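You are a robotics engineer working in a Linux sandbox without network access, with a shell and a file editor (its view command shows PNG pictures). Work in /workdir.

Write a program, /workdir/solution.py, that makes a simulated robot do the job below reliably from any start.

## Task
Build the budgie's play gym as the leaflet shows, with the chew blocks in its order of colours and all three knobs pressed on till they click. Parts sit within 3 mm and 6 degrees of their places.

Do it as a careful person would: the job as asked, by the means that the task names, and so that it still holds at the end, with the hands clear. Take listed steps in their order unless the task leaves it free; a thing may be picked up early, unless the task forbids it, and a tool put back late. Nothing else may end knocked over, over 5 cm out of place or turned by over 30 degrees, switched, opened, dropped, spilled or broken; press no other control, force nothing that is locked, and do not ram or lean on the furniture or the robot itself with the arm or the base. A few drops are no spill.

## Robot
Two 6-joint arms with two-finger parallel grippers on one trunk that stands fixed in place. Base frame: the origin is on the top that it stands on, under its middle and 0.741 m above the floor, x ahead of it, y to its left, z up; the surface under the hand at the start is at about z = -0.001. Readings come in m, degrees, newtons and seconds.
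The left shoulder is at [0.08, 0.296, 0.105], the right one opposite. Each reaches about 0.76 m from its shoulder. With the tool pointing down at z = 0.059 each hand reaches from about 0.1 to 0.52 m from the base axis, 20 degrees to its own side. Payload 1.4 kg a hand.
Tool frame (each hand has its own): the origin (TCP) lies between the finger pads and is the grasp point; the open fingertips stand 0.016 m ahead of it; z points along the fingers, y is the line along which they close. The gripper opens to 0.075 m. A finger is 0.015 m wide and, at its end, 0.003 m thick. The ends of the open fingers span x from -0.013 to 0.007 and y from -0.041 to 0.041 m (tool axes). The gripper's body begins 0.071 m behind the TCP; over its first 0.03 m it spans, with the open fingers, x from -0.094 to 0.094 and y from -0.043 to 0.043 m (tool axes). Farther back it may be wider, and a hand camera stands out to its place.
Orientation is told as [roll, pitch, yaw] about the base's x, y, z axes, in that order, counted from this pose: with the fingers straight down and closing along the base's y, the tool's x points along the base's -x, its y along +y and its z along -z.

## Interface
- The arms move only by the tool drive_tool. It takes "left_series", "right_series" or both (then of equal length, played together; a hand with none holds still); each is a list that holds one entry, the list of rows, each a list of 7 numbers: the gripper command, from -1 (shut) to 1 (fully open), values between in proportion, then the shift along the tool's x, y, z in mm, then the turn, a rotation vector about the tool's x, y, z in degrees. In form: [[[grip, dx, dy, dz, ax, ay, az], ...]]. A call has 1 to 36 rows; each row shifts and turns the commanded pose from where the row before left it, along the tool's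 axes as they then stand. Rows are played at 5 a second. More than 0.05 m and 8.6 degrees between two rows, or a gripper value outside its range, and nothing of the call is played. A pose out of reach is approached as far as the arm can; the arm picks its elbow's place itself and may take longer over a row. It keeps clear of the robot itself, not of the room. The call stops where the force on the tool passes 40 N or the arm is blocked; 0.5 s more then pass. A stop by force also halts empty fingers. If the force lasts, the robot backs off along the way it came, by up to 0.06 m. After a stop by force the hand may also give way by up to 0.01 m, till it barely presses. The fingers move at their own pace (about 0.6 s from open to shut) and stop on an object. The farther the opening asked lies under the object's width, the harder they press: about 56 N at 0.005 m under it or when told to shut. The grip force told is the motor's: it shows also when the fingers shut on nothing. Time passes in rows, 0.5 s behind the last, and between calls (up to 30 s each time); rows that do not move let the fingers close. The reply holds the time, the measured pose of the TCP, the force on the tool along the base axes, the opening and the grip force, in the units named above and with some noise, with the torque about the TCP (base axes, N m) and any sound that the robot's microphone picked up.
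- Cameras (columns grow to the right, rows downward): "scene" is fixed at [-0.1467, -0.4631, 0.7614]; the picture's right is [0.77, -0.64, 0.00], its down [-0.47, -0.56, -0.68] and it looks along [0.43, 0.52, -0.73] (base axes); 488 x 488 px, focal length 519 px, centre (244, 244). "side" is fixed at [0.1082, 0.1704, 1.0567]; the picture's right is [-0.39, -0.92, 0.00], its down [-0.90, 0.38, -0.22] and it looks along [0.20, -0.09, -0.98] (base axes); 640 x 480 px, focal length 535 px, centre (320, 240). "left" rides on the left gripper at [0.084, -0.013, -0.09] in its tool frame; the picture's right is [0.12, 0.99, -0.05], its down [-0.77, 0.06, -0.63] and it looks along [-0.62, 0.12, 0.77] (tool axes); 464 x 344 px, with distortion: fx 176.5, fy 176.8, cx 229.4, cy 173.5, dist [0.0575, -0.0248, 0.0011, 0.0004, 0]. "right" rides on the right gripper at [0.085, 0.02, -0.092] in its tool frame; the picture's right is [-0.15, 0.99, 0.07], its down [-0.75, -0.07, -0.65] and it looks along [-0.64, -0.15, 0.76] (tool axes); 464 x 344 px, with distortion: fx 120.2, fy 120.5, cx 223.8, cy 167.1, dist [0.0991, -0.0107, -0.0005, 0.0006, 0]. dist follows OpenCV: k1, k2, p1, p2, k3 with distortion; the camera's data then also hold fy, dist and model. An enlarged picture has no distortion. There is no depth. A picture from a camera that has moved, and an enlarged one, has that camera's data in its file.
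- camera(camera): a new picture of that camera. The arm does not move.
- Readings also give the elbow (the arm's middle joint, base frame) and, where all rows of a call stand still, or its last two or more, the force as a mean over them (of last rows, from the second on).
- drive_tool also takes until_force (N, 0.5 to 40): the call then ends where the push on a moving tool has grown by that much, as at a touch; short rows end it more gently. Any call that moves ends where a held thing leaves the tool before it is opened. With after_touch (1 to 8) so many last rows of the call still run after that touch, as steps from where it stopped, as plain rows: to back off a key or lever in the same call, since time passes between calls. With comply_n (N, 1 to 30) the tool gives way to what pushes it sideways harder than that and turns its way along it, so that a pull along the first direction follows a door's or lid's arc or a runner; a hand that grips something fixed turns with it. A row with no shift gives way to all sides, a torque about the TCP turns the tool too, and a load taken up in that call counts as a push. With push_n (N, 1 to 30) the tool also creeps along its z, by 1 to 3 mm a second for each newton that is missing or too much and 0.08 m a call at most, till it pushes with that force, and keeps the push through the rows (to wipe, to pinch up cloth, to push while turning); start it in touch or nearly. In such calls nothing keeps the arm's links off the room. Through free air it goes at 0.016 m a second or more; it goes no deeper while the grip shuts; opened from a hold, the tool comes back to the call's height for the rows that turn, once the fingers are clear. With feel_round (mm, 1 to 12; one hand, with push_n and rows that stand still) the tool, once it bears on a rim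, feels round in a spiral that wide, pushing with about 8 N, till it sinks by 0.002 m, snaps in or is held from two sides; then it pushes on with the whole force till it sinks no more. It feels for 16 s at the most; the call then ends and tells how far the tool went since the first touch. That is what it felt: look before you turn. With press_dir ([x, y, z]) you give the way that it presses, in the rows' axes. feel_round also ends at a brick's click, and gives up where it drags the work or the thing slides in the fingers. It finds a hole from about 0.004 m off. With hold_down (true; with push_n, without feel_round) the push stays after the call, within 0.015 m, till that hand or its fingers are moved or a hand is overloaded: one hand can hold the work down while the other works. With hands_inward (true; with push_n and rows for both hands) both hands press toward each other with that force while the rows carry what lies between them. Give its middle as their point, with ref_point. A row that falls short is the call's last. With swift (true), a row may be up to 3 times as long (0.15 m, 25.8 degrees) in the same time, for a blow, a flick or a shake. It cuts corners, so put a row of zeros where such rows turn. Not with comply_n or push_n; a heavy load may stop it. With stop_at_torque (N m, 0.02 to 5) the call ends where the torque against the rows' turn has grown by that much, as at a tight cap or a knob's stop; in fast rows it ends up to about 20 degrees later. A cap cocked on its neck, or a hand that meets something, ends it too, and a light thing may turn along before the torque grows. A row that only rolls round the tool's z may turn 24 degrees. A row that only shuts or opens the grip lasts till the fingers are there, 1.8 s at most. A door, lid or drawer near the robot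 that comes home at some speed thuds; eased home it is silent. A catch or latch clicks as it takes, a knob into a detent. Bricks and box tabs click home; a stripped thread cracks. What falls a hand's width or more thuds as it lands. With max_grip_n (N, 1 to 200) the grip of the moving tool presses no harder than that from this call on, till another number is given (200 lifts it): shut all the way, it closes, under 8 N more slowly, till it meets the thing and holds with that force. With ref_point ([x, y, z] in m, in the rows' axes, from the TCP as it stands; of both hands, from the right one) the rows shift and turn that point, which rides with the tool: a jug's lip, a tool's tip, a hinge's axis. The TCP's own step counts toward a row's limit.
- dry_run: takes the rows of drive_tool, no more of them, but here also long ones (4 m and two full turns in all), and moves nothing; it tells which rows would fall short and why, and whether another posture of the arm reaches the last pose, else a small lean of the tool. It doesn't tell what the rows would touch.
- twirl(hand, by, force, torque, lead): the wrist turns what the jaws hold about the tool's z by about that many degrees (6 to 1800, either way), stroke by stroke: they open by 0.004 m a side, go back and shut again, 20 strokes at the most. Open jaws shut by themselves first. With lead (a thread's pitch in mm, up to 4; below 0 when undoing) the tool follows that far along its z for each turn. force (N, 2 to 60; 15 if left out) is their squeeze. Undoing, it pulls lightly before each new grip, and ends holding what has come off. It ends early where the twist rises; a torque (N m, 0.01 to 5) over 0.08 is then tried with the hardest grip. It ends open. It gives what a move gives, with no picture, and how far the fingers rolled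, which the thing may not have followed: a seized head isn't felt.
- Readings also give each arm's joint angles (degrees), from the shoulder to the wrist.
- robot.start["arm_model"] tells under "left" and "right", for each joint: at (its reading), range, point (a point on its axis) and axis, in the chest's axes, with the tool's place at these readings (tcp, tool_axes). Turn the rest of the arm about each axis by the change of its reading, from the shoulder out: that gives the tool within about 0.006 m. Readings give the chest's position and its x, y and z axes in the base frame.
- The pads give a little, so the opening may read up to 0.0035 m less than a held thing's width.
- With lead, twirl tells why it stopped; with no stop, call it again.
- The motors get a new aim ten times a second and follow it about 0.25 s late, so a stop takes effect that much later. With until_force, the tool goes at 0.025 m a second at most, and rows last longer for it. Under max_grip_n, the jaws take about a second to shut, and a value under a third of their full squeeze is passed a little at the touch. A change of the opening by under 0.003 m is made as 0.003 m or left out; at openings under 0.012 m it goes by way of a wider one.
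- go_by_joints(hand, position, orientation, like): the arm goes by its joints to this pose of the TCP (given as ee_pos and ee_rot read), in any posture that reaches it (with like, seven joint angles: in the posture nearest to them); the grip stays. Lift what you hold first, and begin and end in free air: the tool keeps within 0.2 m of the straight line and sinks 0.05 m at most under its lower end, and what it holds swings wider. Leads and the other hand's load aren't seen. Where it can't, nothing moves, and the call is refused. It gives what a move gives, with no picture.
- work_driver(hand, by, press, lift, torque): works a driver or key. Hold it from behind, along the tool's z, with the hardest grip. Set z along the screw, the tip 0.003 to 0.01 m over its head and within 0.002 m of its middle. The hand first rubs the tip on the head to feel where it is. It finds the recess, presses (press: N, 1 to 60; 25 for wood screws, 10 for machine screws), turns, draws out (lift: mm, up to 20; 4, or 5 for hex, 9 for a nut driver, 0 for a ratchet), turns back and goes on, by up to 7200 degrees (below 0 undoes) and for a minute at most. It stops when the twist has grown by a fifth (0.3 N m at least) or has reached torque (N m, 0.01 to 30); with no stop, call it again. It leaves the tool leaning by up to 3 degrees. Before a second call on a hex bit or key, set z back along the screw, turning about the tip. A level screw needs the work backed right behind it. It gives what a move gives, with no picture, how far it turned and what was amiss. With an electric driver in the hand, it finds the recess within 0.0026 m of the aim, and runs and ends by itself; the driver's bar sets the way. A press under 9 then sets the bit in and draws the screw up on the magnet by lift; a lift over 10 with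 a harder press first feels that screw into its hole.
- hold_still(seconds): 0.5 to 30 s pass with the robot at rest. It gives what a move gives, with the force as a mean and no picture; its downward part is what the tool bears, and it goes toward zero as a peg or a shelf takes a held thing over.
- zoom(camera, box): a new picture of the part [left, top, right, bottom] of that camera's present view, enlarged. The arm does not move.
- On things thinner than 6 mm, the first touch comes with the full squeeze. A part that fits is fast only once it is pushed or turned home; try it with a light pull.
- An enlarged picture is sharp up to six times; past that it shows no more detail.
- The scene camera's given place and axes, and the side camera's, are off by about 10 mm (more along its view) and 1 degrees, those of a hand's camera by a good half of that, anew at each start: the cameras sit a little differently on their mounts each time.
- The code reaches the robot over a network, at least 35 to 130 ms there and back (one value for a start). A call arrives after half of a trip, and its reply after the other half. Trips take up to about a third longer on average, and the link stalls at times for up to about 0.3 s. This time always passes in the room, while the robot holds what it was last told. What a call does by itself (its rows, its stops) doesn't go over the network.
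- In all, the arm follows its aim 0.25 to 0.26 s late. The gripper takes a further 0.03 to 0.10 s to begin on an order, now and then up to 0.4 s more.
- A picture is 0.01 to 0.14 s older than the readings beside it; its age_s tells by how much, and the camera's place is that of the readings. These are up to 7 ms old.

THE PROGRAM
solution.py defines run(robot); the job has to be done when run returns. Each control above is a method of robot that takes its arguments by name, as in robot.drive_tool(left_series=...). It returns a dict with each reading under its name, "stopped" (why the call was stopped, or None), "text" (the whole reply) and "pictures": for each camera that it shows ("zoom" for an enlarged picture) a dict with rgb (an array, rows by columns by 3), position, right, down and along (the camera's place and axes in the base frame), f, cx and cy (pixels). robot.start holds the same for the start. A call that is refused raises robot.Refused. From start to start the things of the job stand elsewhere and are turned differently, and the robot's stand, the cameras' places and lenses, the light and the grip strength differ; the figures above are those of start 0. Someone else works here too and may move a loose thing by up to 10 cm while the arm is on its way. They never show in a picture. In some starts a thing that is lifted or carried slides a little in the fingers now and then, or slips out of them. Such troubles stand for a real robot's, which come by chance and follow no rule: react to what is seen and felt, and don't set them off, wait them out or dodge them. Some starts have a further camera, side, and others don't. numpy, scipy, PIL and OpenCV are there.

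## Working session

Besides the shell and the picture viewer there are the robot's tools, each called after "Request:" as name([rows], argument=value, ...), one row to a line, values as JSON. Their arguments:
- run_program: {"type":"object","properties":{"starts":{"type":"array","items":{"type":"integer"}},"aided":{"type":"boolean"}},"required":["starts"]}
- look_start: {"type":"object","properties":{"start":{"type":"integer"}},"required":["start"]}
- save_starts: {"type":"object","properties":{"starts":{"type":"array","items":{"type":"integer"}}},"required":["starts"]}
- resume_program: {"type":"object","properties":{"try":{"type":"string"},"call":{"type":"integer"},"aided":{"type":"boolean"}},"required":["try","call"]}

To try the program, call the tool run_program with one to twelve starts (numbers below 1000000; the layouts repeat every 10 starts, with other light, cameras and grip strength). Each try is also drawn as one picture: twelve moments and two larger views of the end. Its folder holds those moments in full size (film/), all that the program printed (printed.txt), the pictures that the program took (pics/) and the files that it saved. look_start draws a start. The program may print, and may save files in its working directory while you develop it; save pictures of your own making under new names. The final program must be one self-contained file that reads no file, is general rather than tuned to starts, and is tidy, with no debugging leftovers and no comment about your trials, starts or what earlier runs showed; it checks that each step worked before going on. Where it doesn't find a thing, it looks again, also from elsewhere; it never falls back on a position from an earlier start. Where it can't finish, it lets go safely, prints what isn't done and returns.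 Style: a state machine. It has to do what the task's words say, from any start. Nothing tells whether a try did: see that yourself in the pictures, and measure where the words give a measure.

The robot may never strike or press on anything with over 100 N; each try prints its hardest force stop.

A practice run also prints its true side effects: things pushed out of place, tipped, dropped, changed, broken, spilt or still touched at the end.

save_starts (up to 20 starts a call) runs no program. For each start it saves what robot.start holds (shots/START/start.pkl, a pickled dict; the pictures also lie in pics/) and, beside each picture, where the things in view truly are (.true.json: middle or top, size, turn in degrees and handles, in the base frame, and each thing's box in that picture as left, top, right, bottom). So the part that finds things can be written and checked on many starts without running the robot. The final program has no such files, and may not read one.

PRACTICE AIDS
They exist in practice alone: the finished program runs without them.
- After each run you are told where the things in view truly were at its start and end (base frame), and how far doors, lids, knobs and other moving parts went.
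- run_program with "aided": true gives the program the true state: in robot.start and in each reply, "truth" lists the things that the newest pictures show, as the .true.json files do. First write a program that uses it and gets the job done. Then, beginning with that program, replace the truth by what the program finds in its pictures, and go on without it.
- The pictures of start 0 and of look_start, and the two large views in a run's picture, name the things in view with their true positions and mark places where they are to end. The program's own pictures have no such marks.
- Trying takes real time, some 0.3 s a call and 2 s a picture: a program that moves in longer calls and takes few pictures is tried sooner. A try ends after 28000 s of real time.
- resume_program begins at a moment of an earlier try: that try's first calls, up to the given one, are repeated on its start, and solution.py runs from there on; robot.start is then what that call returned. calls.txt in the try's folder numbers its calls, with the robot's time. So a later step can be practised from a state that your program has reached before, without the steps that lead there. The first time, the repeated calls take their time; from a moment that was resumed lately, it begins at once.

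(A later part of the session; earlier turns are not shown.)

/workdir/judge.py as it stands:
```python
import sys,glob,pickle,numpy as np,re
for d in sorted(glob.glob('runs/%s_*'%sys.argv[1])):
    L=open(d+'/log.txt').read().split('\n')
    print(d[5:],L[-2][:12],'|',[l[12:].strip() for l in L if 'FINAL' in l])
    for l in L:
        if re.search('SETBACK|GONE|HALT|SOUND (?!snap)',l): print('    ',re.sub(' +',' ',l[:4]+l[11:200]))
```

```bash
cd /workdir && cat lg.sh seg.sh; grep -n "STOPPED\|SETBACK\|SOUND" runs/042_start188/log.txt | cut -c1-170; grep -n "STOPPED\|SETBACK" runs/042_start199/log.txt | cut -c1-170; python3 judge.py 042 | cut -c1-200
```

```text
#!/bin/bash
# lg.sh run [from to] : compact log
sed -n "${2:-1},${3:-\$}p" runs/$1*/log.txt | cut -c13- | sed 's/  */ /g;s/\[ /[/g;s/ \]/]/g;s/^ //;s/ group / /;s/ [a-z][a-z]0\b//g' | awk '/^fit|^STATE|^settled|^width/{printf "%s; ",$0;next}{print}'
#!/bin/bash
# seg.sh run_start pattern before after [nth]
n=$(grep -n "$2" runs/$1/log.txt | sed -n "${5:-1}p" | cut -d: -f1); a=$((n-$3)); [ $a -lt 1 ] && a=1; ./lg.sh $1 $a $((n+$4))
588: 634  702.3 SOUND snap
750: 801  862.0 SOUND snap
790: 841  899.5 SOUND snap
910: 928  992.7 STOPPED stopped in row 4 (right hand): the force on the tool passed its limit at 40 N (the readings are from after the stop); the commanded pose is now th
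932: 935 1005.2 STOPPED stopped in row 9 (right hand): the force on the tool passed its limit at 42 N (the readings are from after the stop); the commanded pose is now th
935: 937 1008.3 STOPPED stopped in row 9 (right hand): the force on the tool passed its limit at 41 N (the readings are from after the stop); the commanded pose is now th
937: 937 1008.3 SETBACK stopped in row 4 (right hand): the force on the tool passed its limit at 40 N (the readings are from after the stop); the commanded pose is now th
975: 944 1018.5 SETBACK the swing sits badly in the fingers
822: 836  959.7 SETBACK the red knob would not go in
1018:1045 1139.5 SETBACK the red knob would not go in
042_start188 1126 1264.0  | ['FINAL side 0.1/0 side 0.2/0 rung 0.8/0 rung 1.2/0 rung 1.0/0 post 0.7/0 cup 0.3/0 lock 0.8/0 lock 0.3/0 lock 0.1/0 lock 0.3/1 knob 0.5/0 post 0.2/0 post 0.2/0 beam 0.8/1 
      928 HALT [] [ 60.15 78.84 20. 67.47 37.19 -30.23] [ 63.86 63.79 13.76 80.06 24.76 -22.22]
      935 HALT [] [ 59.33 84.86 20. 88. 11.04 -13.03] [ 61.95 60.3 19.67 71.93 15.75 -17.64]
      937 HALT [] [ 62.41 80.6 20. 88. 10.25 -10.8 ] [ 64.18 61.79 19.9 70.7 24.83 -18.96]
      937 SETBACK stopped in row 4 (right hand): the force on the tool passed its limit at 40 N (the readings are from after the stop); the commanded pose is now the measured one
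      944 SETBACK the swing sits badly in the fingers
042_start189  960  985.9  | ['FINAL side 0.2/0 side 0.2/0 rung 0.7/0 rung 0.8/0 rung 0.6/0 post 0.2/0 cup 0.2/0 lock 0.5/1 lock 0.0/0 lock 0.0/1 lock 0.4/0 knob 0.0/0 post 0.3/0 post 0.1/0 beam 1.4/1 
042_start190  973 1158.7  | ['FINAL side 0.2/0 side 0.2/0 rung 0.4/0 rung 0.7/0 rung 0.6/0 post 0.4/0 cup 0.4/0 lock 0.4/0 lock 0.5/0 lock 0.3/1 lock 0.5/0 knob 0.7/0 post 0.4/0 post 0.3/0 beam 0.8/0 
      856 SETBACK the swing is not where it was
      865 SETBACK the swing is not where it was
042_start191  923  985.4  | ['FINAL side 0.3/0 side 0.1/0 rung 0.4/0 rung 0.6/0 rung 0.2/0 post 0.5/0 cup 0.0/0 lock 0.3/0 lock 0.1/2 lock 0.4/2 lock 0.3/1 knob 0.4/0 post 0.2/0 post 0.3/0 beam 1.9/2 
042_start192  879  922.2  | ['FINAL side 0.3/0 side 0.2/0 rung 0.7/0 rung 1.3/0 rung 0.8/0 post 0.4/0 cup 0.3/0 lock 0.1/1 lock 0.4/0 lock 0.3/1 lock 0.3/0 knob 0.3/0 post 0.1/0 post 0.1/0 beam 0.9/1 
      393 SETBACK the block is not where it was
042_start193 1027 1138.8  | ['FINAL side 0.2/0 side 0.4/0 rung 0.2/0 rung 2.5/0 rung 0.5/0 post 0.8/0 cup 0.5/0 lock 0.9/2 lock 0.2/1 lock 0.3/0 lock 0.3/1 knob 0.5/0 post 0.2/0 post 0.2/0 beam 0.8/0 
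042_start194 1001 1048.1  | ['FINAL side 0.2/0 side 0.2/0 rung 0.9/0 rung 1.0/0 rung 0.5/0 post 0.0/0 cup 0.5/0 lock 0.0/0 lock 0.0/0 lock 0.0/0 lock 0.0/0 knob 0.0/0 post 0.2/0 post 0.1/0 beam 0.8/0 
042_start195 1072 1182.7  | ['FINAL side 0.2/0 side 0.2/0 rung 0.5/0 rung 0.5/0 rung 0.9/0 post 0.3/0 cup 0.0/0 lock 0.0/0 lock 0.0/0 lock 0.0/0 lock 0.1/0 knob 0.0/0 post 0.4/0 post 0.3/0 beam 1.4/1 
042_start196 1033 1202.5  | ['FINAL side 0.3/0 side 0.1/0 rung 0.0/0 rung 1.4/0 rung 0.4/0 post 0.3/0 cup 0.0/0 lock 0.4/0 lock 0.5/0 lock 0.5/0 lock 0.2/1 knob 0.4/0 post 0.2/0 post 0.2/0 beam 2.1/1 
042_start197  962 1123.2  | ['FINAL side 0.2/0 side 0.1/0 rung 1.0/0 rung 1.8/0 rung 0.3/0 post 0.4/0 cup 0.3/0 lock 0.6/1 lock 0.5/1 lock 0.2/1 lock 0.3/0 knob 0.1/0 post 0.2/0 post 0.2/0 beam 1.2/1 
042_start198 1047 1050.0  | ['FINAL side 0.3/0 side 0.3/0 rung 0.8/0 rung 0.7/0 rung 0.7/0 post 0.6/0 cup 0.3/0 lock 0.6/3 lock 0.1/0 lock 0.1/1 lock 0.4/1 knob 0.8/0 post 0.1/0 post 0.1/0 beam 0.3/1 
      387 SETBACK the cup is not where it was
042_start199 1281 1450.5  | ['FINAL side 0.2/0 side 0.3/0 rung 0.4/0 rung 0.8/0 rung 0.9/0 post 0.2/0 cup 0.3/0 lock 0.4/1 lock 0.2/1 lock 0.4/1 lock 0.4/1 knob 0.3/0 post 0.2/0 post 0.1/0 beam 1.0/1 
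      836 SETBACK the red knob would not go in
     1045 SETBACK the red knob would not go in
```

```bash
cd /workdir && ./lg.sh 042_start188 850 1010 | grep -v "^fit.*; agree [0-9]* 0.[789]" | cut -c1-260
```

```text
agree 0 0.72 0.73
hooked [-7.81 -32.48 -6.36 -31.28]
stage [1.74 -0.39 10.82 3.13 0.87 -1.02] False T[1. 0. -1.] 62 T[0. 0. -1.] 0
hooked [-10.82 -19.89 -9.9 -21.24]
stage [-0.07 4.56 -0.16 0.73 -0.72 -0.79] False T[-0. -0. -2.] 65 T[-0. -0. -0.] 0
hooked [-8.51 -26.52 -7.66 -26.58]
stage [0.89 1.55 5.79 2.14 0.24 -0.78] False T[1. -0. -2.] 63 T[-0. -0. -1.] 0
hooked [0.67 -3.63 1.01 -4.33]
stage [2.22 -0.67 -8.67 -2.3 -0.45 -0.25] True T[1. -0. -2.] 68 T[-0. -0. -1.] 0
fit 332 bo77 si66 si35 ru42 ru53 ru39 po84 po72 kn66 kn54 be71 kn80 sw40; agree 0 0.65 0.61
fit 333 hold sw48; fit 334 hold sw68; fit 335 hold sw28; fit 336 hold sw45; fit 337 hold sw30; fit 338 hold sw27; fit 339 hold sw31; fit 340 hold sw45; fit 341 hold sw45; fit 342 hold sw45; hold True [-0.05 1.22 0.26 5.06 0.53 -2.78]
hooked [1.99 -13.53 3.7 -14.85]
stage [-0.56 -4.94 -2.2 5.74 -1.07 -0.91] False T[-2. 1. -1.] 61 T[-3. 0. -0.] 2
fit 344 hold sw69; fit 345 hold sw52; fit 346 hold sw46; fit 347 hold sw27; fit 348 hold sw27; fit 349 hold sw22; fit 350 hold sw33; fit 351 hold sw69; fit 352 hold sw60; fit 353 hold sw59; hold True [-0.01 -0.3 -0.02 -0.95 -0.98 0.66]
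hooked [1.19 -12.9 -0.68 -13.79]
stage [0.27 -0.66 -0.69 -0.61 0.17 1.01] False T[0. 0. -1.] 66 T[1. -1. -1.] 0
fit 355 hold sw72; fit 356 hold sw50; fit 357 hold sw46; fit 358 hold sw26; fit 359 hold sw27; fit 360 hold sw26; fit 361 hold sw30; fit 362 hold sw74; fit 363 hold sw62; fit 364 hold sw62; hold True [0.22 0.11 -0.16 0.5 -0.22 -0.23]
hooked [-9.92 -16.78 -6.81 -17.08]
stage [3.1 5.47 15.15 7.33 0.05 -2.4] False T[0. 0. -1.] 58 T[0. -0. -1.] 0
STOPPED stopped in row 4 (right hand): the force on the tool passed its limit at 40 N (the readings are from after the stop); the commanded pose is now the measured one
HALT [] [60.15 78.84 20. 67.47 37.19 -30.23] [63.86 63.79 13.76 80.06 24.76 -22.22]
trouble stopped in row 4 (right hand): the force on the tool passed its limit at 40 N (the readings are from after the stop); the commanded pose is now the measured one
hooked [-40.51 18.19 -26.04 8.44]
anchor False [-0.04 1.56 -2.72 1.41 0.08 -0.08]
fit 365 bo23 si29 si26 ru69 ru64 ru53 po8 po8 kn18 kn23 bl49 be40 kn86 sw50; agree 0 0.32 0.35
fit 366 bo75 si63 si69 ru69 ru57 ru79 po78 po65 kn44 kn20 bl56 be45 kn86 sw41; agree 4 0.66 0.61
fit 367 hold sw48; fit 368 hold sw35; fit 369 hold sw32; fit 370 hold sw20; fit 371 hold sw18; fit 372 hold sw18; fit 373 hold sw19; fit 374 hold sw48; fit 375 hold sw71; fit 376 hold sw72; hold True [2.43 0.45 -2.93 1.94 -18.03 -0.55]
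hooked [0.19 6.94 -22.11 10.02]
stage [3.06 -11.11 -5.04 3.11 1.73 16.66] False T[1. -1. 0.] 63 T[9. -3. -0.] 3
STOPPED stopped in row 9 (right hand): the force on the tool passed its limit at 42 N (the readings are from after the stop); the commanded pose is now the measured one
HALT [] [59.33 84.86 20. 88. 11.04 -13.03] [61.95 60.3 19.67 71.93 15.75 -17.64]
anchor False [-0.05 0.04 1.87 -0.72 -0.1 0.01]
STOPPED stopped in row 9 (right hand): the force on the tool passed its limit at 41 N (the readings are from after the stop); the commanded pose is now the measured one
HALT [] [62.41 80.6 20. 88. 10.25 -10.8] [64.18 61.79 19.9 70.7 24.83 -18.96]
SETBACK stopped in row 4 (right hand): the force on the tool passed its limit at 40 N (the readings are from after the stop); the commanded pose is now the measured one
STATE RECOVER ; anchor False [-0.11 -0.29 1.16 -0.36 -0.44 0.13]
STATE SURVEY ; STATE FIT ; fit 377 hold sw3; fit 378 hold sw22; fit 379 hold sw10; fit 380 hold sw17; fit 381 hold sw16; fit 382 hold sw6; fit 383 hold sw11; fit 384 hold sw43; fit 385 hold sw48; fit 386 hold sw50; hold False [0. -0. 0. 0. -0. -0.]
fit 387 hold sw3; fit 388 hold sw18; fit 389 hold sw12; fit 390 hold sw17; fit 391 hold sw17; fit 392 hold sw8; fit 393 hold sw12; fit 394 hold sw40; fit 395 hold sw48; fit 396 hold sw48; hold False [0. -0. 0. 0. -0. -0.]
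fit 397 hold sw4; fit 398 hold sw14; fit 399 hold sw11; fit 400 hold sw16; fit 401 hold sw17; fit 402 hold sw8; fit 403 hold sw14; fit 404 hold sw45; fit 405 hold sw59; fit 406 hold sw45; hold False [0. -0. 0. 0. -0. -0.]
SETBACK the swing sits badly in the fingers
STATE RECOVER ; STATE SET_DOWN ; fit 407 hold sw7; fit 408 hold sw20; fit 409 hold sw3; fit 410 hold sw18; fit 411 hold sw8; fit 412 hold sw19; fit 413 hold sw9; fit 414 hold sw46; fit 415 hold sw65; fit 416 hold sw63; hold True [-3.74 0.01 -2.06 -0.58 19.2 -0
fit 417 hold sw75; fit 418 hold sw50; fit 419 hold sw62; fit 420 hold sw27; fit 421 hold sw28; fit 422 hold sw26; fit 423 hold sw27; fit 424 hold sw75; fit 425 hold sw76; fit 426 hold sw74; hold True [-0.28 -0.09 0.39 0.13 -0. -0.01]
STATE CHOOSE ck955; PLACE swing right 14.1 
STATE PICK ; fit 427 loose sw71; moved [4.29 -0.73 0.57 0.06 0.01 -0.47]
fit 428 loose sw67; fit 429 loose sw66; fit 430 loose sw66; moved [0.16 0.11 -0.03 0. -0.03 0.12]
settled [1.83 -0.31 -1.9 -0.13 0.48 -0.07]; width 11.9 of 13.6; 
```

```bash
cd /workdir && grep -n "stage\|STATE\|PLACE" runs/042_start188/log.txt | awk -F: '$1>800' | sed 's/  */ /g' | cut -c1-150; cat src/e_arm.py
```

```text
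822: 861 926.1 STATE FIT 
840: 873 939.1 stage [-1.4 1.28 7.59 2.51 0.61 -0.24] False T[-0. -0. -2.] 63 T[-1. 0. -0.] 0
844: 877 942.1 stage [-0.91 2.24 0.4 0.05 0.15 -0.05] False T[-0. 0. -1.] 65 T[-1. 0. -1.] 0
848: 881 945.5 stage [-1.93 -0.46 -4.49 -0.05 -0.09 0.17] False T[-0. 0. -2.] 65 T[-1. 0. -0.] 0
852: 888 951.7 stage [ 1.74 -0.39 10.82 3.13 0.87 -1.02] False T[ 1. 0. -1.] 62 T[ 0. 0. -1.] 0
856: 895 957.6 stage [-0.07 4.56 -0.16 0.73 -0.72 -0.79] False T[-0. -0. -2.] 65 T[-0. -0. -0.] 0
860: 901 962.0 stage [ 0.89 1.55 5.79 2.14 0.24 -0.78] False T[ 1. -0. -2.] 63 T[-0. -0. -1.] 0
864: 908 967.8 stage [ 2.22 -0.67 -8.67 -2.3 -0.45 -0.25] True T[ 1. -0. -2.] 68 T[-0. -0. -1.] 0
879: 915 973.6 stage [-0.56 -4.94 -2.2 5.74 -1.07 -0.91] False T[-2. 1. -1.] 61 T[-3. 0. -0.] 2
894: 919 978.3 stage [ 0.27 -0.66 -0.69 -0.61 0.17 1.01] False T[ 0. 0. -1.] 66 T[ 1. -1. -1.] 0
909: 926 985.8 stage [ 3.1 5.47 15.15 7.33 0.05 -2.4 ] False T[ 0. 0. -1.] 58 T[ 0. -0. -1.] 0
931: 934 998.3 stage [ 3.06 -11.11 -5.04 3.11 1.73 16.66] False T[ 1. -1. 0.] 63 T[ 9. -3. -0.] 3
938: 937 1008.3 STATE RECOVER 
940: 940 1011.5 STATE SURVEY 
941: 941 1018.5 STATE FIT 
976: 944 1018.5 STATE RECOVER 
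977: 946 1022.8 STATE SET_DOWN 
1000: 955 1036.9 STATE CHOOSE ck955
1001: 955 1036.9 PLACE swing right 14.1 
1002: 955 1036.9 STATE PICK 
1022: 965 1049.9 STATE FIT 
1053: 979 1065.5 stage [ 2.14 -1.11 -5.42 -2.75 -0.04 0.13] False T[-0. 0. -1.] 60 T[-1. -0. -0.] 0
1057: 986 1073.2 stage [ 0.76 0.75 8.49 3.33 0.19 -1.28] False T[ 0. -0. -1.] 54 T[-1. 0. -0.] 0
1061: 991 1077.3 stage [ 1.67 0.68 -0.78 0.33 -0.24 -0.41] False T[ 0. -0. -1.] 57 T[-1. 0. -0.] 0
1065: 996 1081.5 stage [-1.9 -2.7 0.38 1.6 -0.05 0.01] False T[ 0. 0. -1.] 56 T[-0. -0. -0.] 0
1071:1002 1086.2 stage [-0.24 1.13 3.73 0.7 0.15 -0.58] False T[ 0. -0. -2.] 57 T[-0. -0. -0.] 0
1075:1006 1090.7 stage [-1.31 -0.43 -2.3 0.28 -0.29 0.33] False T[ 1. 0. -1.] 57 T[-0. -0. -1.] 0
1079:1010 1093.2 stage [-0.5 -1.22 1.17 0.24 0.02 0.33] True T[ 0. -0. -1.] 57 T[-0. -0. -0.] 0
1084:1014 1096.4 stage [-0.34 -0.29 0.26 -0.01 0.17 0.21] True T[-0. 0. -1.] 51 T[-0. 0. -0.] 0
1089:1018 1099.6 stage [-1.29 -1.14 1.21 -0.01 -0.1 0.08] True T[ 0. 0. -1.] 46 T[-0. -0. -0.] 0
1094:1022 1102.8 stage [-0.66 -0.75 1.07 0.12 0.3 0.03] True T[ 1. 0. -1.] 39 T[ 0. -0. -0.] 0
1102:1029 1116.6 STATE CHOOSE ck1029
1103:1029 1116.6 STATE INSPECT 
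1124:1056 1169.2 STATE SET_TRUE 
1174:1101 1218.7 STATE INSPECT 


# ---------------------------------------------------------------- moving an arm

WIDE_OPEN, FINGER_MARGIN = 0.075, 0.7 * MM
ROW_TIME = 0.2
DRAG_BY_LOAD = np.array([0.13, 0.13, 0.13, 0.3, 0.7, 0.7]) * DEG  # for each newton metre


class Setback(Exception):
    """Something did not go as planned; the state machine takes stock and tries again."""


class Lost(Setback):
    def __init__(self, thing):
        super().__init__(f"the {thing.name} is not where it was")
        self.thing = thing


class Arm:
    """One arm. Its poses and joint angles are true ones, unless they are called readings or commands."""

    def __init__(self, robot, hand, rig):
        self.robot, self.hand, self.rig = robot, hand, rig
        self.note(robot.start)
        self.command, self.adrift, self.opening = self.reading, True, WIDE_OPEN
        lens = robot.start["pictures"][hand]
        self.told_mount = inverse(tool_pose(hand, self.reading)) @ camera_pose(lens)
        self.mount, self.field_of_view = self.told_mount, np.array([lens["cx"], lens["cy"]]) / lens["f"]
        self.drag, self.sag = np.array([0.3, 0.25, 0.25, 0.65, 0.6, 0.7]) * DEG, np.zeros(6)
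        self.held, self.hold, self.first_hold = None, None, None

    def note(self, reply):
        T = pose(reply[f"{self.hand}_ee_pos"])
        T[:3, :3] = Rotation.from_euler("xyz", reply[f"{self.hand}_ee_rot"], degrees=True).as_matrix() * [-1, 1, -1]
        self.reading, self.width, self.reply = joints_for(self.hand, T), reply[f"{self.hand}_width"], reply

    @property
    def T(self):
        return self.rig.true_pose(self.hand, self.reading)

    @property
    def q(self):
        return joints_for(self.hand, self.T)

    @property
    def clicked(self):
        return any(sound in (self.reply.get("heard") or "") for sound in ("snap", "click"))

    def room(self, q):
        """How far the readings of the tightest joint are from the end of its range."""
        return joint_room(self.rig.readings(self.hand, q, 1))

    def gripper(self, T):
        """The fingers, then the rest of the gripper, with the tool at T."""
        return [Body("gripper", shapes[side], T @ pose(side * self.width / 2 * Y), margin=FINGER_MARGIN)
                for shapes in (FINGERS, SLIDES) for side in (1, -1)] + [Body("gripper", PALM, T, margin=3 * MM)]

    def bodies(self, q=None):
        T, points, axes = arm_chain(self.hand, self.q if q is None else q)
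        limbs = [Body("arm", limb, frame_from(points[k], axes[1], unit(points[k + 1] - points[k])), margin=8 * MM)
                 for k, limb in enumerate(LIMBS, 1)]
        motor = Body("arm", WRIST_MOTOR, frame_from(points[4], axes[1], -axes[4]), margin=4 * MM)
        return self.gripper(T) + limbs + [motor, Body("camera", CAMERA, T @ self.mount)]

    def balls(self, q, width, laden=False):
        """Centres and radii of balls that fill the hand, its load and the forearm, and their distances from the upper arm."""
        T, points, axes = arm_chain(self.hand, q)
        own = np.vstack([HAND_BALLS, [*apply(self.mount, -0.011 * Z), 0.022, 0]])
        if laden and self.held:
            own = np.vstack([own, np.pad(apply(self.hold, self.held.shape.skin), ((0, 0), (0, 2)))])
        centres = apply(T, own[:, :3]) + T[:, None, :3, 1] * (np.reshape(width, (-1, 1)) * own[:, 4])[..., None]
        shoulder, upper = points[:, 1:2], points[:, 2:3] - points[:, 1:2]
        along = np.clip(((centres - shoulder) * upper).sum(-1, keepdims=True) / UPPER_ARM ** 2, 0, 1)
        apart = norm(centres - shoulder - along * upper) - 0.057
        forearm = points[:, 2:3] + np.linspace(0, 1, 6)[:, None] * (points[:, 3:4] - points[:, 2:3])
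        wrist = points[:, 4:5] - np.array([[0], [0.04], [0.068]]) * axes[:, 4:5]
        return (np.concatenate([centres, forearm, wrist], 1), np.r_[own[:, 3], np.full(6, 0.05), 0.045, 0.04, 0.04],
                np.pad(apart, ((0, 0), (0, 9)), constant_values=1))

    def steps(self, path):
        """The tool's shift and turn from each set of joint angles to the next."""
        poses = tool_pose(self.hand, path)
        return twist(inverse(poses[:-1]) @ poses[1:])

    def anchor(self):
        """Commands the pose that is read. Rows count from the commanded pose, and after a halt that isn't known."""
        position, orientation, like = (self.reply[f"{self.hand}_{name}"] for name in ("ee_pos", "ee_rot", "joint angles"))
        with suppress(self.robot.Refused):
            self.note(self.reply)
            reply = self.robot.go_by_joints(hand=self.hand, position=position, orientation=orientation, like=like)
            self.command, self.adrift = self.reading, bool(reply["stopped"])
            self.note(reply)
        log('  anchor',self.adrift,(self.command-self.reading)/DEG)

    def play(self, commands):
        """Sends a row for each set of commanded joint angles, or several where one would be too long."""
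        if self.adrift:
            self.anchor()
        stops = np.vstack([self.command, np.clip(commands, JOINT_LOW, JOINT_HIGH)])
        cuts = 1 + (norm(self.steps(stops).reshape(-1, 2, 3)) / [0.047, 8.1 * DEG]).max(1).astype(int)
        commands = np.vstack([np.linspace(a, b, cut + 1)[1:] for a, b, cut in zip(stops, stops[1:], cuts)])
        rows = np.insert(self.steps(np.vstack([self.command, commands])) / spread(1, 1), 0, 2 * self.opening / WIDE_OPEN - 1, 1)
        for first in range(0, len(rows), 36):
            self.note(self.robot.drive_tool(**{f"{self.hand}_series": [rows[first:first + 36].tolist()]}))
            self.command = commands[:first + 36][-1]
            if self.held:
                self.held.T = self.T @ self.hold
            halt = self.reply["stopped"] or ("out of reach" in self.reply["text"] and "a pose was out of reach")
            if halt:
                log('HALT',[l for l in self.reply['text'].split('\n') if 'reach' in l],self.command/DEG,self.reading/DEG)
                self.command, self.adrift = self.reading, True
            if self.held and self.width < 4 * MM:
                dropped, self.held = self.held, None
                raise Lost(dropped)
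            if halt:
                raise Setback(halt)

    def slack(self, readings, ways):
        """How far the commands must lead the readings to overcome the joints' friction."""
        return self.sag + ways * (self.drag + DRAG_BY_LOAD * np.abs(weight_torques(self.hand, readings)))

    def commands_for(self, path):
        """Commands that take the joints along a path, and the way in which each joint moves last (0 if it stays)."""
        readings = self.rig.readings(self.hand, path)
        turning, way, ways = self.reading, np.zeros(6), []
        for reading in readings:
            way = np.where(np.abs(reading - turning) > 0.1 * DEG, np.sign(reading - turning), way)
            turning = np.where((reading - turning) * way > 0, reading, turning)
            ways.append(way)
        ways = np.array(ways)
        return np.where(ways != 0, readings + self.slack(readings, ways), self.command), way

    def follow(self, path):
        """Moves through free air along a path of joint angles, and learns the joints' friction from where they stop."""
        before = self.reading
        commands, way = self.commands_for(path)
        self.play(np.vstack([commands, commands[-1]]))
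        log(None,self.hand,*way,*weight_torques(self.hand,self.reading),*(self.command-self.reading)/DEG,*(self.reading-before)/DEG,*self.slack(self.reading,way)/DEG,*self.reading/DEG)
        miss = (self.command - self.reading - self.slack(self.reading, way)) * (np.abs(self.reading - before) > 1.5 * DEG)
        miss = np.clip(miss, -0.6 * DEG, 0.6 * DEG)
        self.sag, self.drag = self.sag + 0.15 * miss, np.maximum(self.drag + 0.15 * way * miss, 0)

    def flex(self, turn):
        """Turns the wrist's three joints by small angles. One that already lags far behind its command keeps that lag."""
        turn = np.r_[0, 0, 0, turn]
        way = np.sign(turn) * (np.abs(turn) > 0.07 * DEG)
        lead = way * np.maximum(way * self.slack(self.reading, 0.8 * way), way * (self.command - self.reading))
        self.play(np.tile(np.where(way != 0, self.reading + turn + lead, self.command), (2, 1)))

    def correct(self, T, miss, weights):
        """Undoes with the wrist a small miss of a frame T that rides on the hand, told along that frame's axes."""
        J = np.kron(np.eye(2), T[:3, :3].T) @ jacobian(self.hand, self.q, T[:3, 3])
        self.flex(np.linalg.lstsq(J[:, 3:] * weights[:, None], -miss * weights, rcond=0.15)[0])

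    def paced(self, path, speed):
        """Picks rows from a fine path so that the tool starts and stops gently. The speed may differ from step to step."""
        steps = self.steps(path)
        marks = np.r_[0, np.cumsum(np.maximum(norm(steps[:, :3]), 0.38 * norm(steps[:, 3:])) / speed + 1e-9)]
        count = int(np.ceil(marks[-1] / ROW_TIME + 1.7))
        strides = np.minimum(np.minimum(np.arange(1, count + 1) / 2, (np.arange(count, 0, -1) - 0.5) / 2.5), 1)
        return np.stack([np.interp(np.cumsum(strides) / strides.sum() * marks[-1], marks, joint) for joint in path.T], 1)

    def line(self, *poses):
        """A fine path of joint angles from here through the poses."""
        legs = [between(a, b, np.linspace(0, 1, 12)) for a, b in zip((self.T, *poses), poses)]
        return joints_for(self.hand, np.concatenate(legs))

    def glide(self, *poses, speed=0.06):
        self.follow(self.paced(self.line(*poses), speed))

    def lean(self, rest, point, forces, rows=2):
        """Presses with one force after another at a point of the tool, which rests at the commanded joints `rest`."""
        stops = [self.command, *(rest + leaning_on(self.hand, self.q, point, force) for force in forces)]
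        self.play(np.vstack([np.linspace(a, b, rows + 1)[1:] for a, b in zip(stops, stops[1:])]))

    def relax(self):
        """Stops pressing on whatever the tool touches."""
        for _ in range(1 + (np.abs(self.command - self.reading).max() > 4 * DEG)):
            self.play(np.linspace(self.command, self.reading + self.sag, 4)[1:])

    def grip(self, opening):
        self.opening = float(np.clip(opening, 0, WIDE_OPEN))
        self.play(self.command[None])
```

```bash
cd /workdir && grep -n "PLACE swing " runs/042_start*/log.txt | grep -v post | sed 's/  */ /g' | cut -c1-90; ./lg.sh 042_start188 808 845 | cut -c1-220; grep -n "JOINT_LOW\|def joint_room\|def joints_for" -A1 src/*.py | head -40; tail -n 60 runs/042_start188/follow.txt | head -1
```

```text
runs/042_start188/log.txt:799: 850 905.5 PLACE swing right 13.7 
runs/042_start188/log.txt:1001: 955 1036.9 PLACE swing right 14.1 
runs/042_start189/log.txt:745: 846 824.3 PLACE swing right 16.0 stopover
runs/042_start189/log.txt:770: 864 860.8 PLACE swing left 10.4 
runs/042_start190/log.txt:767: 836 910.3 PLACE swing right 15.9 stopover
runs/042_start190/log.txt:801: 852 940.7 PLACE swing left 11.0 
runs/042_start190/log.txt:812: 862 967.3 PLACE swing left 11.7 
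runs/042_start190/log.txt:836: 887 1020.1 PLACE swing left 12.5 
runs/042_start191/log.txt:781: 838 871.6 PLACE swing right 10.9 
runs/042_start192/log.txt:731: 782 792.1 PLACE swing right 12.4 
runs/042_start193/log.txt:798: 858 926.2 PLACE swing right 10.5 
runs/042_start194/log.txt:814: 896 898.2 PLACE swing right 15.6 stopover
runs/042_start194/log.txt:847: 910 923.7 PLACE swing left 10.7 
runs/042_start195/log.txt:878: 963 1027.0 PLACE swing right 16.8 stopover
runs/042_start195/log.txt:910: 980 1057.6 PLACE swing left 11.0 
runs/042_start196/log.txt:857: 934 1070.7 PLACE swing right 10.9 
runs/042_start197/log.txt:760: 803 875.1 PLACE swing right 15.6 stopover
runs/042_start197/log.txt:783: 820 905.9 PLACE swing left 10.7 
runs/042_start198/log.txt:792: 937 910.8 PLACE swing right 13.6 
runs/042_start199/log.txt:1096:1133 1216.5 PLACE swing right 16.5 stopover
runs/042_start199/log.txt:1132:1150 1245.7 PLACE swing left 11.6 
moved [-0.05 -0.31 -0. 0.07 0.13 -0.18]
settled [1.58 1.88 -2.85 -0.17 0.41 0.42]; width 11.9 of 13.6; fit 304 hold sw74; fit 305 hold sw51; fit 306 hold sw63; fit 307 hold sw26; fit 308 hold sw24; fit 309 hold sw23; fit 310 hold sw24; fit 311 hold sw76; fit 3
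STATE FIT ; fit 314 hold sw74; fit 315 hold sw52; fit 316 hold sw39; fit 317 hold sw24; fit 318 hold sw26; fit 319 hold sw21; fit 320 hold sw21; fit 321 hold sw73; fit 322 hold sw73; fit 323 hold sw73; hold True [-0.05 -
fit 324 bo89 si70 si76 ru58 ru70 ru82 po81 po84 kn88 kn91 bl74 be79 kn87 sw71; agree 4 0.82 0.82
seen [-26.01 11.81 -4.16 5.54 15.69 0.12] T[0. 0. -1.] 66
fit 325 bo90 si62 si76 ru54 ru69 ru48 po78 po84 kn81 kn90 bl68 be76 kn86 sw71; agree 0 0.75 0.77
hooked [-13.83 17.27 -13.68 17.72]
stage [-1.4 1.28 7.59 2.51 0.61 -0.24] False T[-0. -0. -2.] 63 T[-1. 0. -0.] 0
fit 326 bo92 si69 si74 ru57 ru76 ru48 po77 po84 kn87 kn91 bl73 be77 kn87 sw72; agree 0 0.75 0.79
hooked [-15.53 24.32 -15.54 24.16]
stage [-0.91 2.24 0.4 0.05 0.15 -0.05] False T[-0. 0. -1.] 65 T[-1. 0. -1.] 0
fit 327 bo84 si69 si33 ru66 ru80 ru86 po80 po53 kn80 kn78 be74 kn82 sw75; 
src/a_geom.py:127:JOINT_LOW = np.array([-140, -88, 20, -88, -88, -118]) * DEG
src/a_geom.py-128-JOINT_HIGH = np.array([140, 118, 175, 88, 88, 118]) * DEG
--
src/a_geom.py:167:def joints_for(hand, T):
src/a_geom.py-168-    """Elbow-up joint angles for tool poses of shape (..., 4, 4), whether in range or not."""
--
src/a_geom.py:184:def joint_room(q):
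src/a_geom.py-185-    """How far the tightest joint is from the end of its range; negative if beyond."""
src/a_geom.py:186:    return np.minimum(q - JOINT_LOW, JOINT_HIGH - q).min(-1)
src/a_geom.py-187-
--
src/e_arm.py:100:        stops = np.vstack([self.command, np.clip(commands, JOINT_LOW, JOINT_HIGH)])
src/e_arm.py-101-        cuts = 1 + (norm(self.steps(stops).reshape(-1, 2, 3)) / [0.047, 8.1 * DEG]).max(1).astype(int)
right 0.000 -1.000 -1.000 1.000 -1.000 1.000 0.000 10.793 5.427 0.723 -0.159 0.036 0.063 -2.417 -0.790 0.863 -1.142 0.187 0.037 0.034 -0.837 1.563 -2.155 1.078 -0.167 -1.840 -1.376 1.047 -0.872 0.342 65.157 43.680 47.225 55.678 17.511 -17.115
```

```bash
cd /workdir && for s in 189 190 191 192 193 194 195 196 197 198 199; do echo == $s; grep "stage" runs/042_start$s/log.txt | sed 's/  */ /g;s/\[ /[/g' | awk '{gsub(/[\[\]]/,""); printf "(%s %s %s %s) ", $4,$5,$6,substr($10,1,1)} END {print ""}'; done
```

```text
== 189
(-0.09 1.27 0.87 F) (0.06 -2.57 -2.56 F) (2.67 1.15 -0.01 F) (0.47 0.1 3.63 F) (1.19 0.91 1.03 T) (1.48 0.78 1.84 T) (2.02 0.46 0.87 T) (0.35 -1.08 0.7 T) 
== 190
(2.15 1.81 -0.81 F) (1.5 1.52 -1.93 F) (1.32 2.52 0.36 F) (0.69 -0.6 1.83 F) (-0.09 1.99 0.1 T) (-0.76 0.97 -0.43 T) (-0.94 0.48 -0.37 T) (-0.07 0.49 0.47 T) 
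== 191
(-0.48 -0.09 -0.94 F) (1.87 -2.17 0.38 F) (0.76 2.78 -0.79 F) (-2.43 0.31 0.45 F) (-0.14 -0.16 0.51 F) (0.87 -1.13 1.52 T) (-0.5 -1.68 -1.46 T) (-0.5 -1.17 0.34 T) (0.35 -0.89 1.02 T) 
== 192
(-0.37 1.41 0.28 F) (-1.3 0.13 -2.77 F) (0.37 1.72 3.46 F) (0.8 0.83 0.9 F) (0.08 0.85 0.03 T) (-0.52 1.09 0.48 T) (-0.32 0.32 0.34 T) (-0.3 0.02 0.17 T) 
== 193
(-0.28 0.54 -8.7 F) (2.05 2.05 3.56 F) (-0.71 -0.94 0.22 F) (2.88 -0.02 3.07 F) (1.76 -0.11 2.22 F) (-0.44 3.98 3.7 F) (-1.84 1.5 8.49 F) (-1.06 -1.8 11.69 F) (1.52 1.38 6.94 F) (-0.89 2.15 3.04 F) (-0.72 -3.1 -3.18 F) (1.14 2.79 8.67 F) (-0.06 2.01 8.54 F) (2.27 -0.49 -5.94 F) (-1.77 -0.68 10.98 F) (1.46 0.91 2.72 F) (-3.4 -0.86 6.44 F) (-0.39 -0.5 -1.39 F) (0.31 3.43 6.79 F) (-0.6 0.59 9.97 F) (2.04 -4.62 -5.26 F) (2.42 -1.63 1.81 T) (-0.78 0.93 3.9 T) (-0.85 0.15 4.35 T) (0.58 -1.31 1.4 T) (0.47 -0.57 -0.06 T) 
== 194
(-0.2 1.69 -1.94 F) (-2.71 -1.45 -2.24 F) (0.65 0.96 -1.02 F) (2.14 1.58 5.39 F) (0.48 -0.87 1.51 F) (2.02 1.68 -0.2 T) (1.01 -0.24 1.14 T) (-0.01 0.37 0.06 T) (-1.31 -0.08 1.08 T) 
== 195
(-0.12 -0.42 0.25 F) (0.17 1.57 -1.98 F) (0.97 0.5 0.44 F) (0.18 -0.01 -0.27 F) (0.45 -1.68 -0.91 T) (0.85 -0.13 0.7 T) (-0.26 -0.91 -0.8 T) (-0.46 0.32 0.22 T) 
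== 196
(1.27 -0.81 1.21 F) (0.83 0.7 -0.57 F) (1.86 0.4 2.33 F) (0.05 -0.13 3.48 F) (1.31 0.78 2.31 F) (-0.03 -0.91 -2.65 F) (2.22 0.07 1.33 F) (1.26 1.04 2.25 F) (-0.46 0.58 1.26 T) (1.08 0.7 -0.16 T) (0.41 0.65 -0.2 T) (1.12 -0.13 0.6 T) 
== 197
(-0.29 0.64 -0.27 F) (-0.48 1.05 -1.35 F) (-1.54 1.13 -0.68 F) (-0.83 1.88 0.21 F) (-1.12 0.87 2.22 T) (-1.73 -0.79 1.28 T) (-1.26 -0.13 -1.21 T) (-0.95 -0.34 -0.22 T) 
== 198
(-0.78 1.87 8.64 F) (0.01 2.28 -1.66 F) (-1.41 -0.76 5.4 F) (1.36 2.42 3.51 F) (0.55 1.1 9.77 F) (0.41 1.39 0.48 F) (-0.68 0.34 2.43 F) (-0.25 -0.34 -0.99 T) (-1.06 0.39 -0.14 T) (-0.36 0.3 0.89 T) (-0.46 0.31 0.7 T) 
== 199
(-1.02 2.53 -0.87 F) (-1.42 0.39 -2.2 F) (1.22 1.77 0.02 F) (0.48 -0.51 6.6 F) (0.85 0.29 0.51 F) (1.61 0.87 2.54 T) (0.59 -1.04 2.8 T) (-0.26 -2.83 2. T) (-1.05 -3.5 -2.9 T) (-1.24 -2.92 -5.88 T) (-2.94 -1. -2.64 T) 
```

```bash
cd /workdir && cat plantest.py off.py; sed -n 120,215p src/a_geom.py; grep -n "swing" src/f_parts.py
```

```text
exec(open('off.py').read())
np.set_printoptions(precision=1,suppress=True,linewidth=170)
def first(d): return sorted(glob.glob('runs/%s/ck*.pkl'%d),key=lambda f:int(f.split('ck')[-1][:-4]))[0].split('/')[-1][:-4]
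def getjob(n): return load('016_start'+n) if '_' not in n else load(n,first(n))
def setq(arm,q):
    arm.reading=arm.command=arm.rig.readings(arm.hand,q)
    if arm.held: arm.held.T=arm.T@arm.hold
Arm.follow=lambda s,path,**k:setq(s,path[-1])
_p=Route.plan
RS=[]
def pl_(s):
    t=time.time();p=_p(s);RS.append((s.care,time.time()-t,norm(np.diff(p,axis=0)*JOINT_REACH).sum()/norm((p[0]-p[-1])*JOINT_REACH)));return p
Route.plan=pl_
def sim(n,verbose=True):
    job=getjob(n);w=job.world;P=job.planner;F=job.fitter;out=[]
    if w.ball.T is not None and abs(w.ball.middle[2]-.035)>.025: w.ball.T=None
    def go(arm,q,tag):
        try: w.go(arm,q);return ''
        except Setback: 
            FAIL.append((job,arm,arm.q,q,state(job),arm.held,arm.hold));setq(arm,q);return ' NOWAY-'+tag
    for pl in job.places:
        t=time.process_time()
        cands=[p for p in w.parts if pl.takes(p) and p.base is not w.board];worst=0
        if all(p.T is None for p in cands): part=cands[0];txt='unknown'
        else:
            txt=''
            for hop in range(3):
                plan=min((P.plan(p,P.berth_in(pl,p),0) for p in cands if p.T is not None),key=lambda p:p.cost);part=plan.part;arm=plan.arm
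                tool=part.T@inverse(plan.hold);worst=max(worst,plan.cost)
                txt+='%s %.1f t%.0f'%(arm.hand[0],plan.cost,np.arccos(-.99999*tool[2,2])/DEG)
                if not np.isfinite(plan.cost): break
                arm.width=plan.grip.width+PICK_SLACK;txt+=go(arm,F.vantage(arm,tool),'pick')
                arm.width=plan.grip.width;r=P.rise(part,part.T);arm.held,arm.hold=part,plan.hold;part.base=part.seat=None
                setq(arm,joints_for(arm.hand,shifted(tool,(r-.004)*Z)))
                b=P.berth_in(pl,part) if plan.stopover is None else P.berth_at(part,plan.stopover)
                c=F.costs(arm,b);k=c.argmin();txt+=go(arm,joints_for(arm.hand,b.ways[k,-1]@inverse(plan.hold)),'carry')
                tool=b.ways[k,0]@inverse(plan.hold);arm.held=None;part.T=b.ways[k,0];arm.opening=arm.width=arm.width+RELEASE_SLACK;setq(arm,F.vantage(arm,tool))
                txt+='>%.1f t%.0f'%(c[k],np.arccos(-.99999*tool[2,2])/DEG)+(' ang%.0f,%.0f gap%.0f'%(*[rotvec(inverse(w.board.T)@b.ways[k,i])[0]/DEG for i in (-1,0)],1e3*w.gaps(arm,joints_for(arm.hand,b.ways[k]@inverse(plan.hold)),0.022,w.obstacles([part]))[0].min()) if pl.name=='swing' and plan.stopover is None else '')
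                if plan.stopover is None: break
                txt+=' VIA '
        part.T=goal_of(w,pl);part.base=w.board;pl.part=part
        if verbose or worst>6 or 'NOWAY' in txt or 'VIA' in txt: out.append('%s: %s (%.0fs)'%(pl.name.split()[-1] if 'knob' not in pl.name else pl.name[0]+'knob',txt,time.process_time()-t))
    r=np.array(RS);RS.clear();print('==',n,[int((r[:,0]==c).sum()) for c in (1,.45,.12)],r[:,1:].mean(0),r[:,1:].max(0),' | '.join(out),flush=True)
FAIL=[]
if __name__=='__main__':
    for n in sys.argv[1:]: sim(n,False)
import os
os.environ["OMP_NUM_THREADS"]=os.environ["OPENBLAS_NUM_THREADS"]="1"
exec(open('/workdir/lib.py').read())
from mont import mont
import glob,os,pickle,json,sys,time
class Fake:
    def __init__(s,st):
        s.start=dict(pickle.load(open('/workdir/shots/0/start.pkl','rb')));s.start['pictures']=st['lenses']
exec(open('/workdir/ckpt.py').read())
def log(*a): print(*a)
def TRUE(p): return ''
def load(d,f='out'):
    st=pickle.load(open(f'/workdir/runs/{d}/{f}.pkl','rb'))[0]
    return restore(Job(Fake(st)),st)
def pic(f):
    p=json.load(open(f.replace('.png','.json')));p['rgb']=cv2.imread(f)[:,:,::-1].copy();return p
def overlay(view,bodies,others=()):
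    im=view.rgb[:,:,::-1].copy()
    for b in bodies:
        if b.T is None: continue
        for p in outline(view,b,others,count=160).pixels: cv2.circle(im,tuple(np.rint(p*8).astype(int)),6,(255,255,0),-1,cv2.LINE_AA,3)
    return im


# ---------------------------------------------------------------- arm kinematics

ARM_BASE = {"left": np.array([0.06, 0.3, 0.105]), "right": np.array([0.06, -0.3, 0.105])}
SHOULDER, UPPER_ARM, FOREARM, FOREARM_BEND, WRIST = 0.02, 0.264, 0.25224, -0.24017, 0.074
TCP_FROM_WRIST = np.array([0.044, 0.0, 0.1663])
JOINT_LOW = np.array([-140, -88, 20, -88, -88, -118]) * DEG
JOINT_HIGH = np.array([140, 118, 175, 88, 88, 118]) * DEG
STIFFNESS = np.array([80, 80, 80, 10, 10, 10])
LINK_MASSES = (1.2, 0.9, 0.45, 0.4, 0.65)


def axis_turns(axis, angles):
    """Rotation matrices about a coordinate axis, one for each angle."""
    i, j = (axis + 1) % 3, (axis + 2) % 3
    R = np.zeros(np.shape(angles) + (3, 3))
    R[..., axis, axis] = 1
    R[..., i, i] = R[..., j, j] = np.cos(angles)
    R[..., j, i] = np.sin(angles)
    R[..., i, j] = -np.sin(angles)
    return R


def arm_chain(hand, q):
    """Tool pose, joint points and joint axes for joint angles of shape (..., 6)."""
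    q = np.asarray(q, float)
    heading = axis_turns(2, q[..., 0])
    outward, across, up = heading[..., 0], heading[..., 1], heading[..., 2]
    lean = np.cumsum(q[..., 1:4], axis=-1)
    points = [ARM_BASE[hand] + 0 * up, ARM_BASE[hand] + SHOULDER * outward]
    for k, (length, bend) in enumerate(((UPPER_ARM, 0), (FOREARM, FOREARM_BEND), (WRIST, 0))):
        angle = lean[..., k, None] + bend
        points.append(points[-1] + length * (np.sin(angle) * outward + np.cos(angle) * up))
    pitched = heading @ axis_turns(1, lean[..., 2])
    T = np.zeros(q.shape[:-1] + (4, 4))
    T[..., :3, :3] = pitched @ axis_turns(0, q[..., 4]) @ axis_turns(2, q[..., 5])
    T[..., :3, 3] = points[-1] + T[..., :3, :3] @ TCP_FROM_WRIST
    T[..., 3, 3] = 1
    axes = [up, across, across, across, pitched[..., 0], T[..., :3, 2]]
    return T, np.stack(points + points[-1:], -2), np.stack(axes, -2)


def tool_pose(hand, q):
    return arm_chain(hand, q)[0]


def joints_for(hand, T):
    """Elbow-up joint angles for tool poses of shape (..., 4, 4), whether in range or not."""
    R = T[..., :3, :3]
    wrist = T[..., :3, 3] - R @ TCP_FROM_WRIST - ARM_BASE[hand]
    heading = np.arctan2(wrist[..., 1], wrist[..., 0])
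    M = axis_turns(2, -heading) @ R
    pitch = np.arctan2(-M[..., 0, 2], -M[..., 2, 2]) + np.pi
    out = np.hypot(wrist[..., 0], wrist[..., 1]) - SHOULDER - WRIST * np.sin(pitch)
    up = wrist[..., 2] - WRIST * np.cos(pitch)
    cosine = (out ** 2 + up ** 2 - UPPER_ARM ** 2 - FOREARM ** 2) / (2 * UPPER_ARM * FOREARM)
    bend = np.arccos(np.clip(cosine, -1, 1))
    shoulder = np.arctan2(out, up) - np.arctan2(FOREARM * np.sin(bend), UPPER_ARM + FOREARM * np.cos(bend))
    elbow = bend - FOREARM_BEND
    return np.stack([heading, shoulder, elbow, wrap(pitch - shoulder - elbow),
                     -np.arcsin(np.clip(M[..., 1, 2], -1, 1)), np.arctan2(M[..., 1, 0], M[..., 1, 1])], -1)


def joint_room(q):
    """How far the tightest joint is from the end of its range; negative if beyond."""
    return np.minimum(q - JOINT_LOW, JOINT_HIGH - q).min(-1)


def joint_torques(points, axes, where, force):
    """The torque that a force at a point on the hand puts on each joint."""
    return (axes * np.cross(where[..., None, :] - points, force)).sum(-1)


def leaning_on(hand, q, point, force):
    """The change of the commanded joints that makes a resting hand press with a force at a point."""
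    _, points, axes = arm_chain(hand, q)
    return joint_torques(points, axes, point, force) / STIFFNESS


def jacobian(hand, q, point):
    """How a point on the hand shifts and turns (rows) as each joint turns (columns)."""
    _, points, axes = arm_chain(hand, q)
    return np.c_[np.cross(axes, point - points), axes].T


def weight_torques(hand, q):
    T, points, axes = arm_chain(hand, q)
    middles = [points[..., k:k + 2, :].mean(-2) for k in range(1, 5)] + [(T @ [-0.03, 0, -0.08, 1])[..., :3]]
    return sum(joint_torques(points, axes, middle, -9.81 * mass * Z) * (np.arange(6) <= link + 1)
               for link, (middle, mass) in enumerate(zip(middles, LINK_MASSES)))
66:        "swing post": Kind(s, post_pieces(192, 170), 3000, all_round, (lying,), [
77:        "swing": Kind(s, swing_pieces(), 1100, rests=(spin(X, -86.5 * DEG), spin(X, 87.4 * DEG)), anchor=(0, 0, 0), grips=[
105:        """Whether it is a block that has turned on its post, or the swing and has slid along its beam."""
106:        return self.name == "block" and abs(self.deviation[5]) > 4 * DEG or self.name == "swing" and abs(self.deviation[0]) > 1.7 * MM
111:        "beam": leeway((1.5, 1.5, 0.5), (2, 0.3, 1)), "swing": leeway((3, 1, 0.7), (2, 0.5, 0.7), pose(HOOK_SEAT * MM * Z))}
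116:          + [("ladder side", "green")] * 2 + [("rung", "wood")] * 3 + [("swing post", "wood")] * 2 + [("red knob", "red")] * 2
118:          + [("chew post", "wood"), ("beam", "wood"), ("cup", "white"), ("purple knob", "purple"), ("swing", "yellow")])
```

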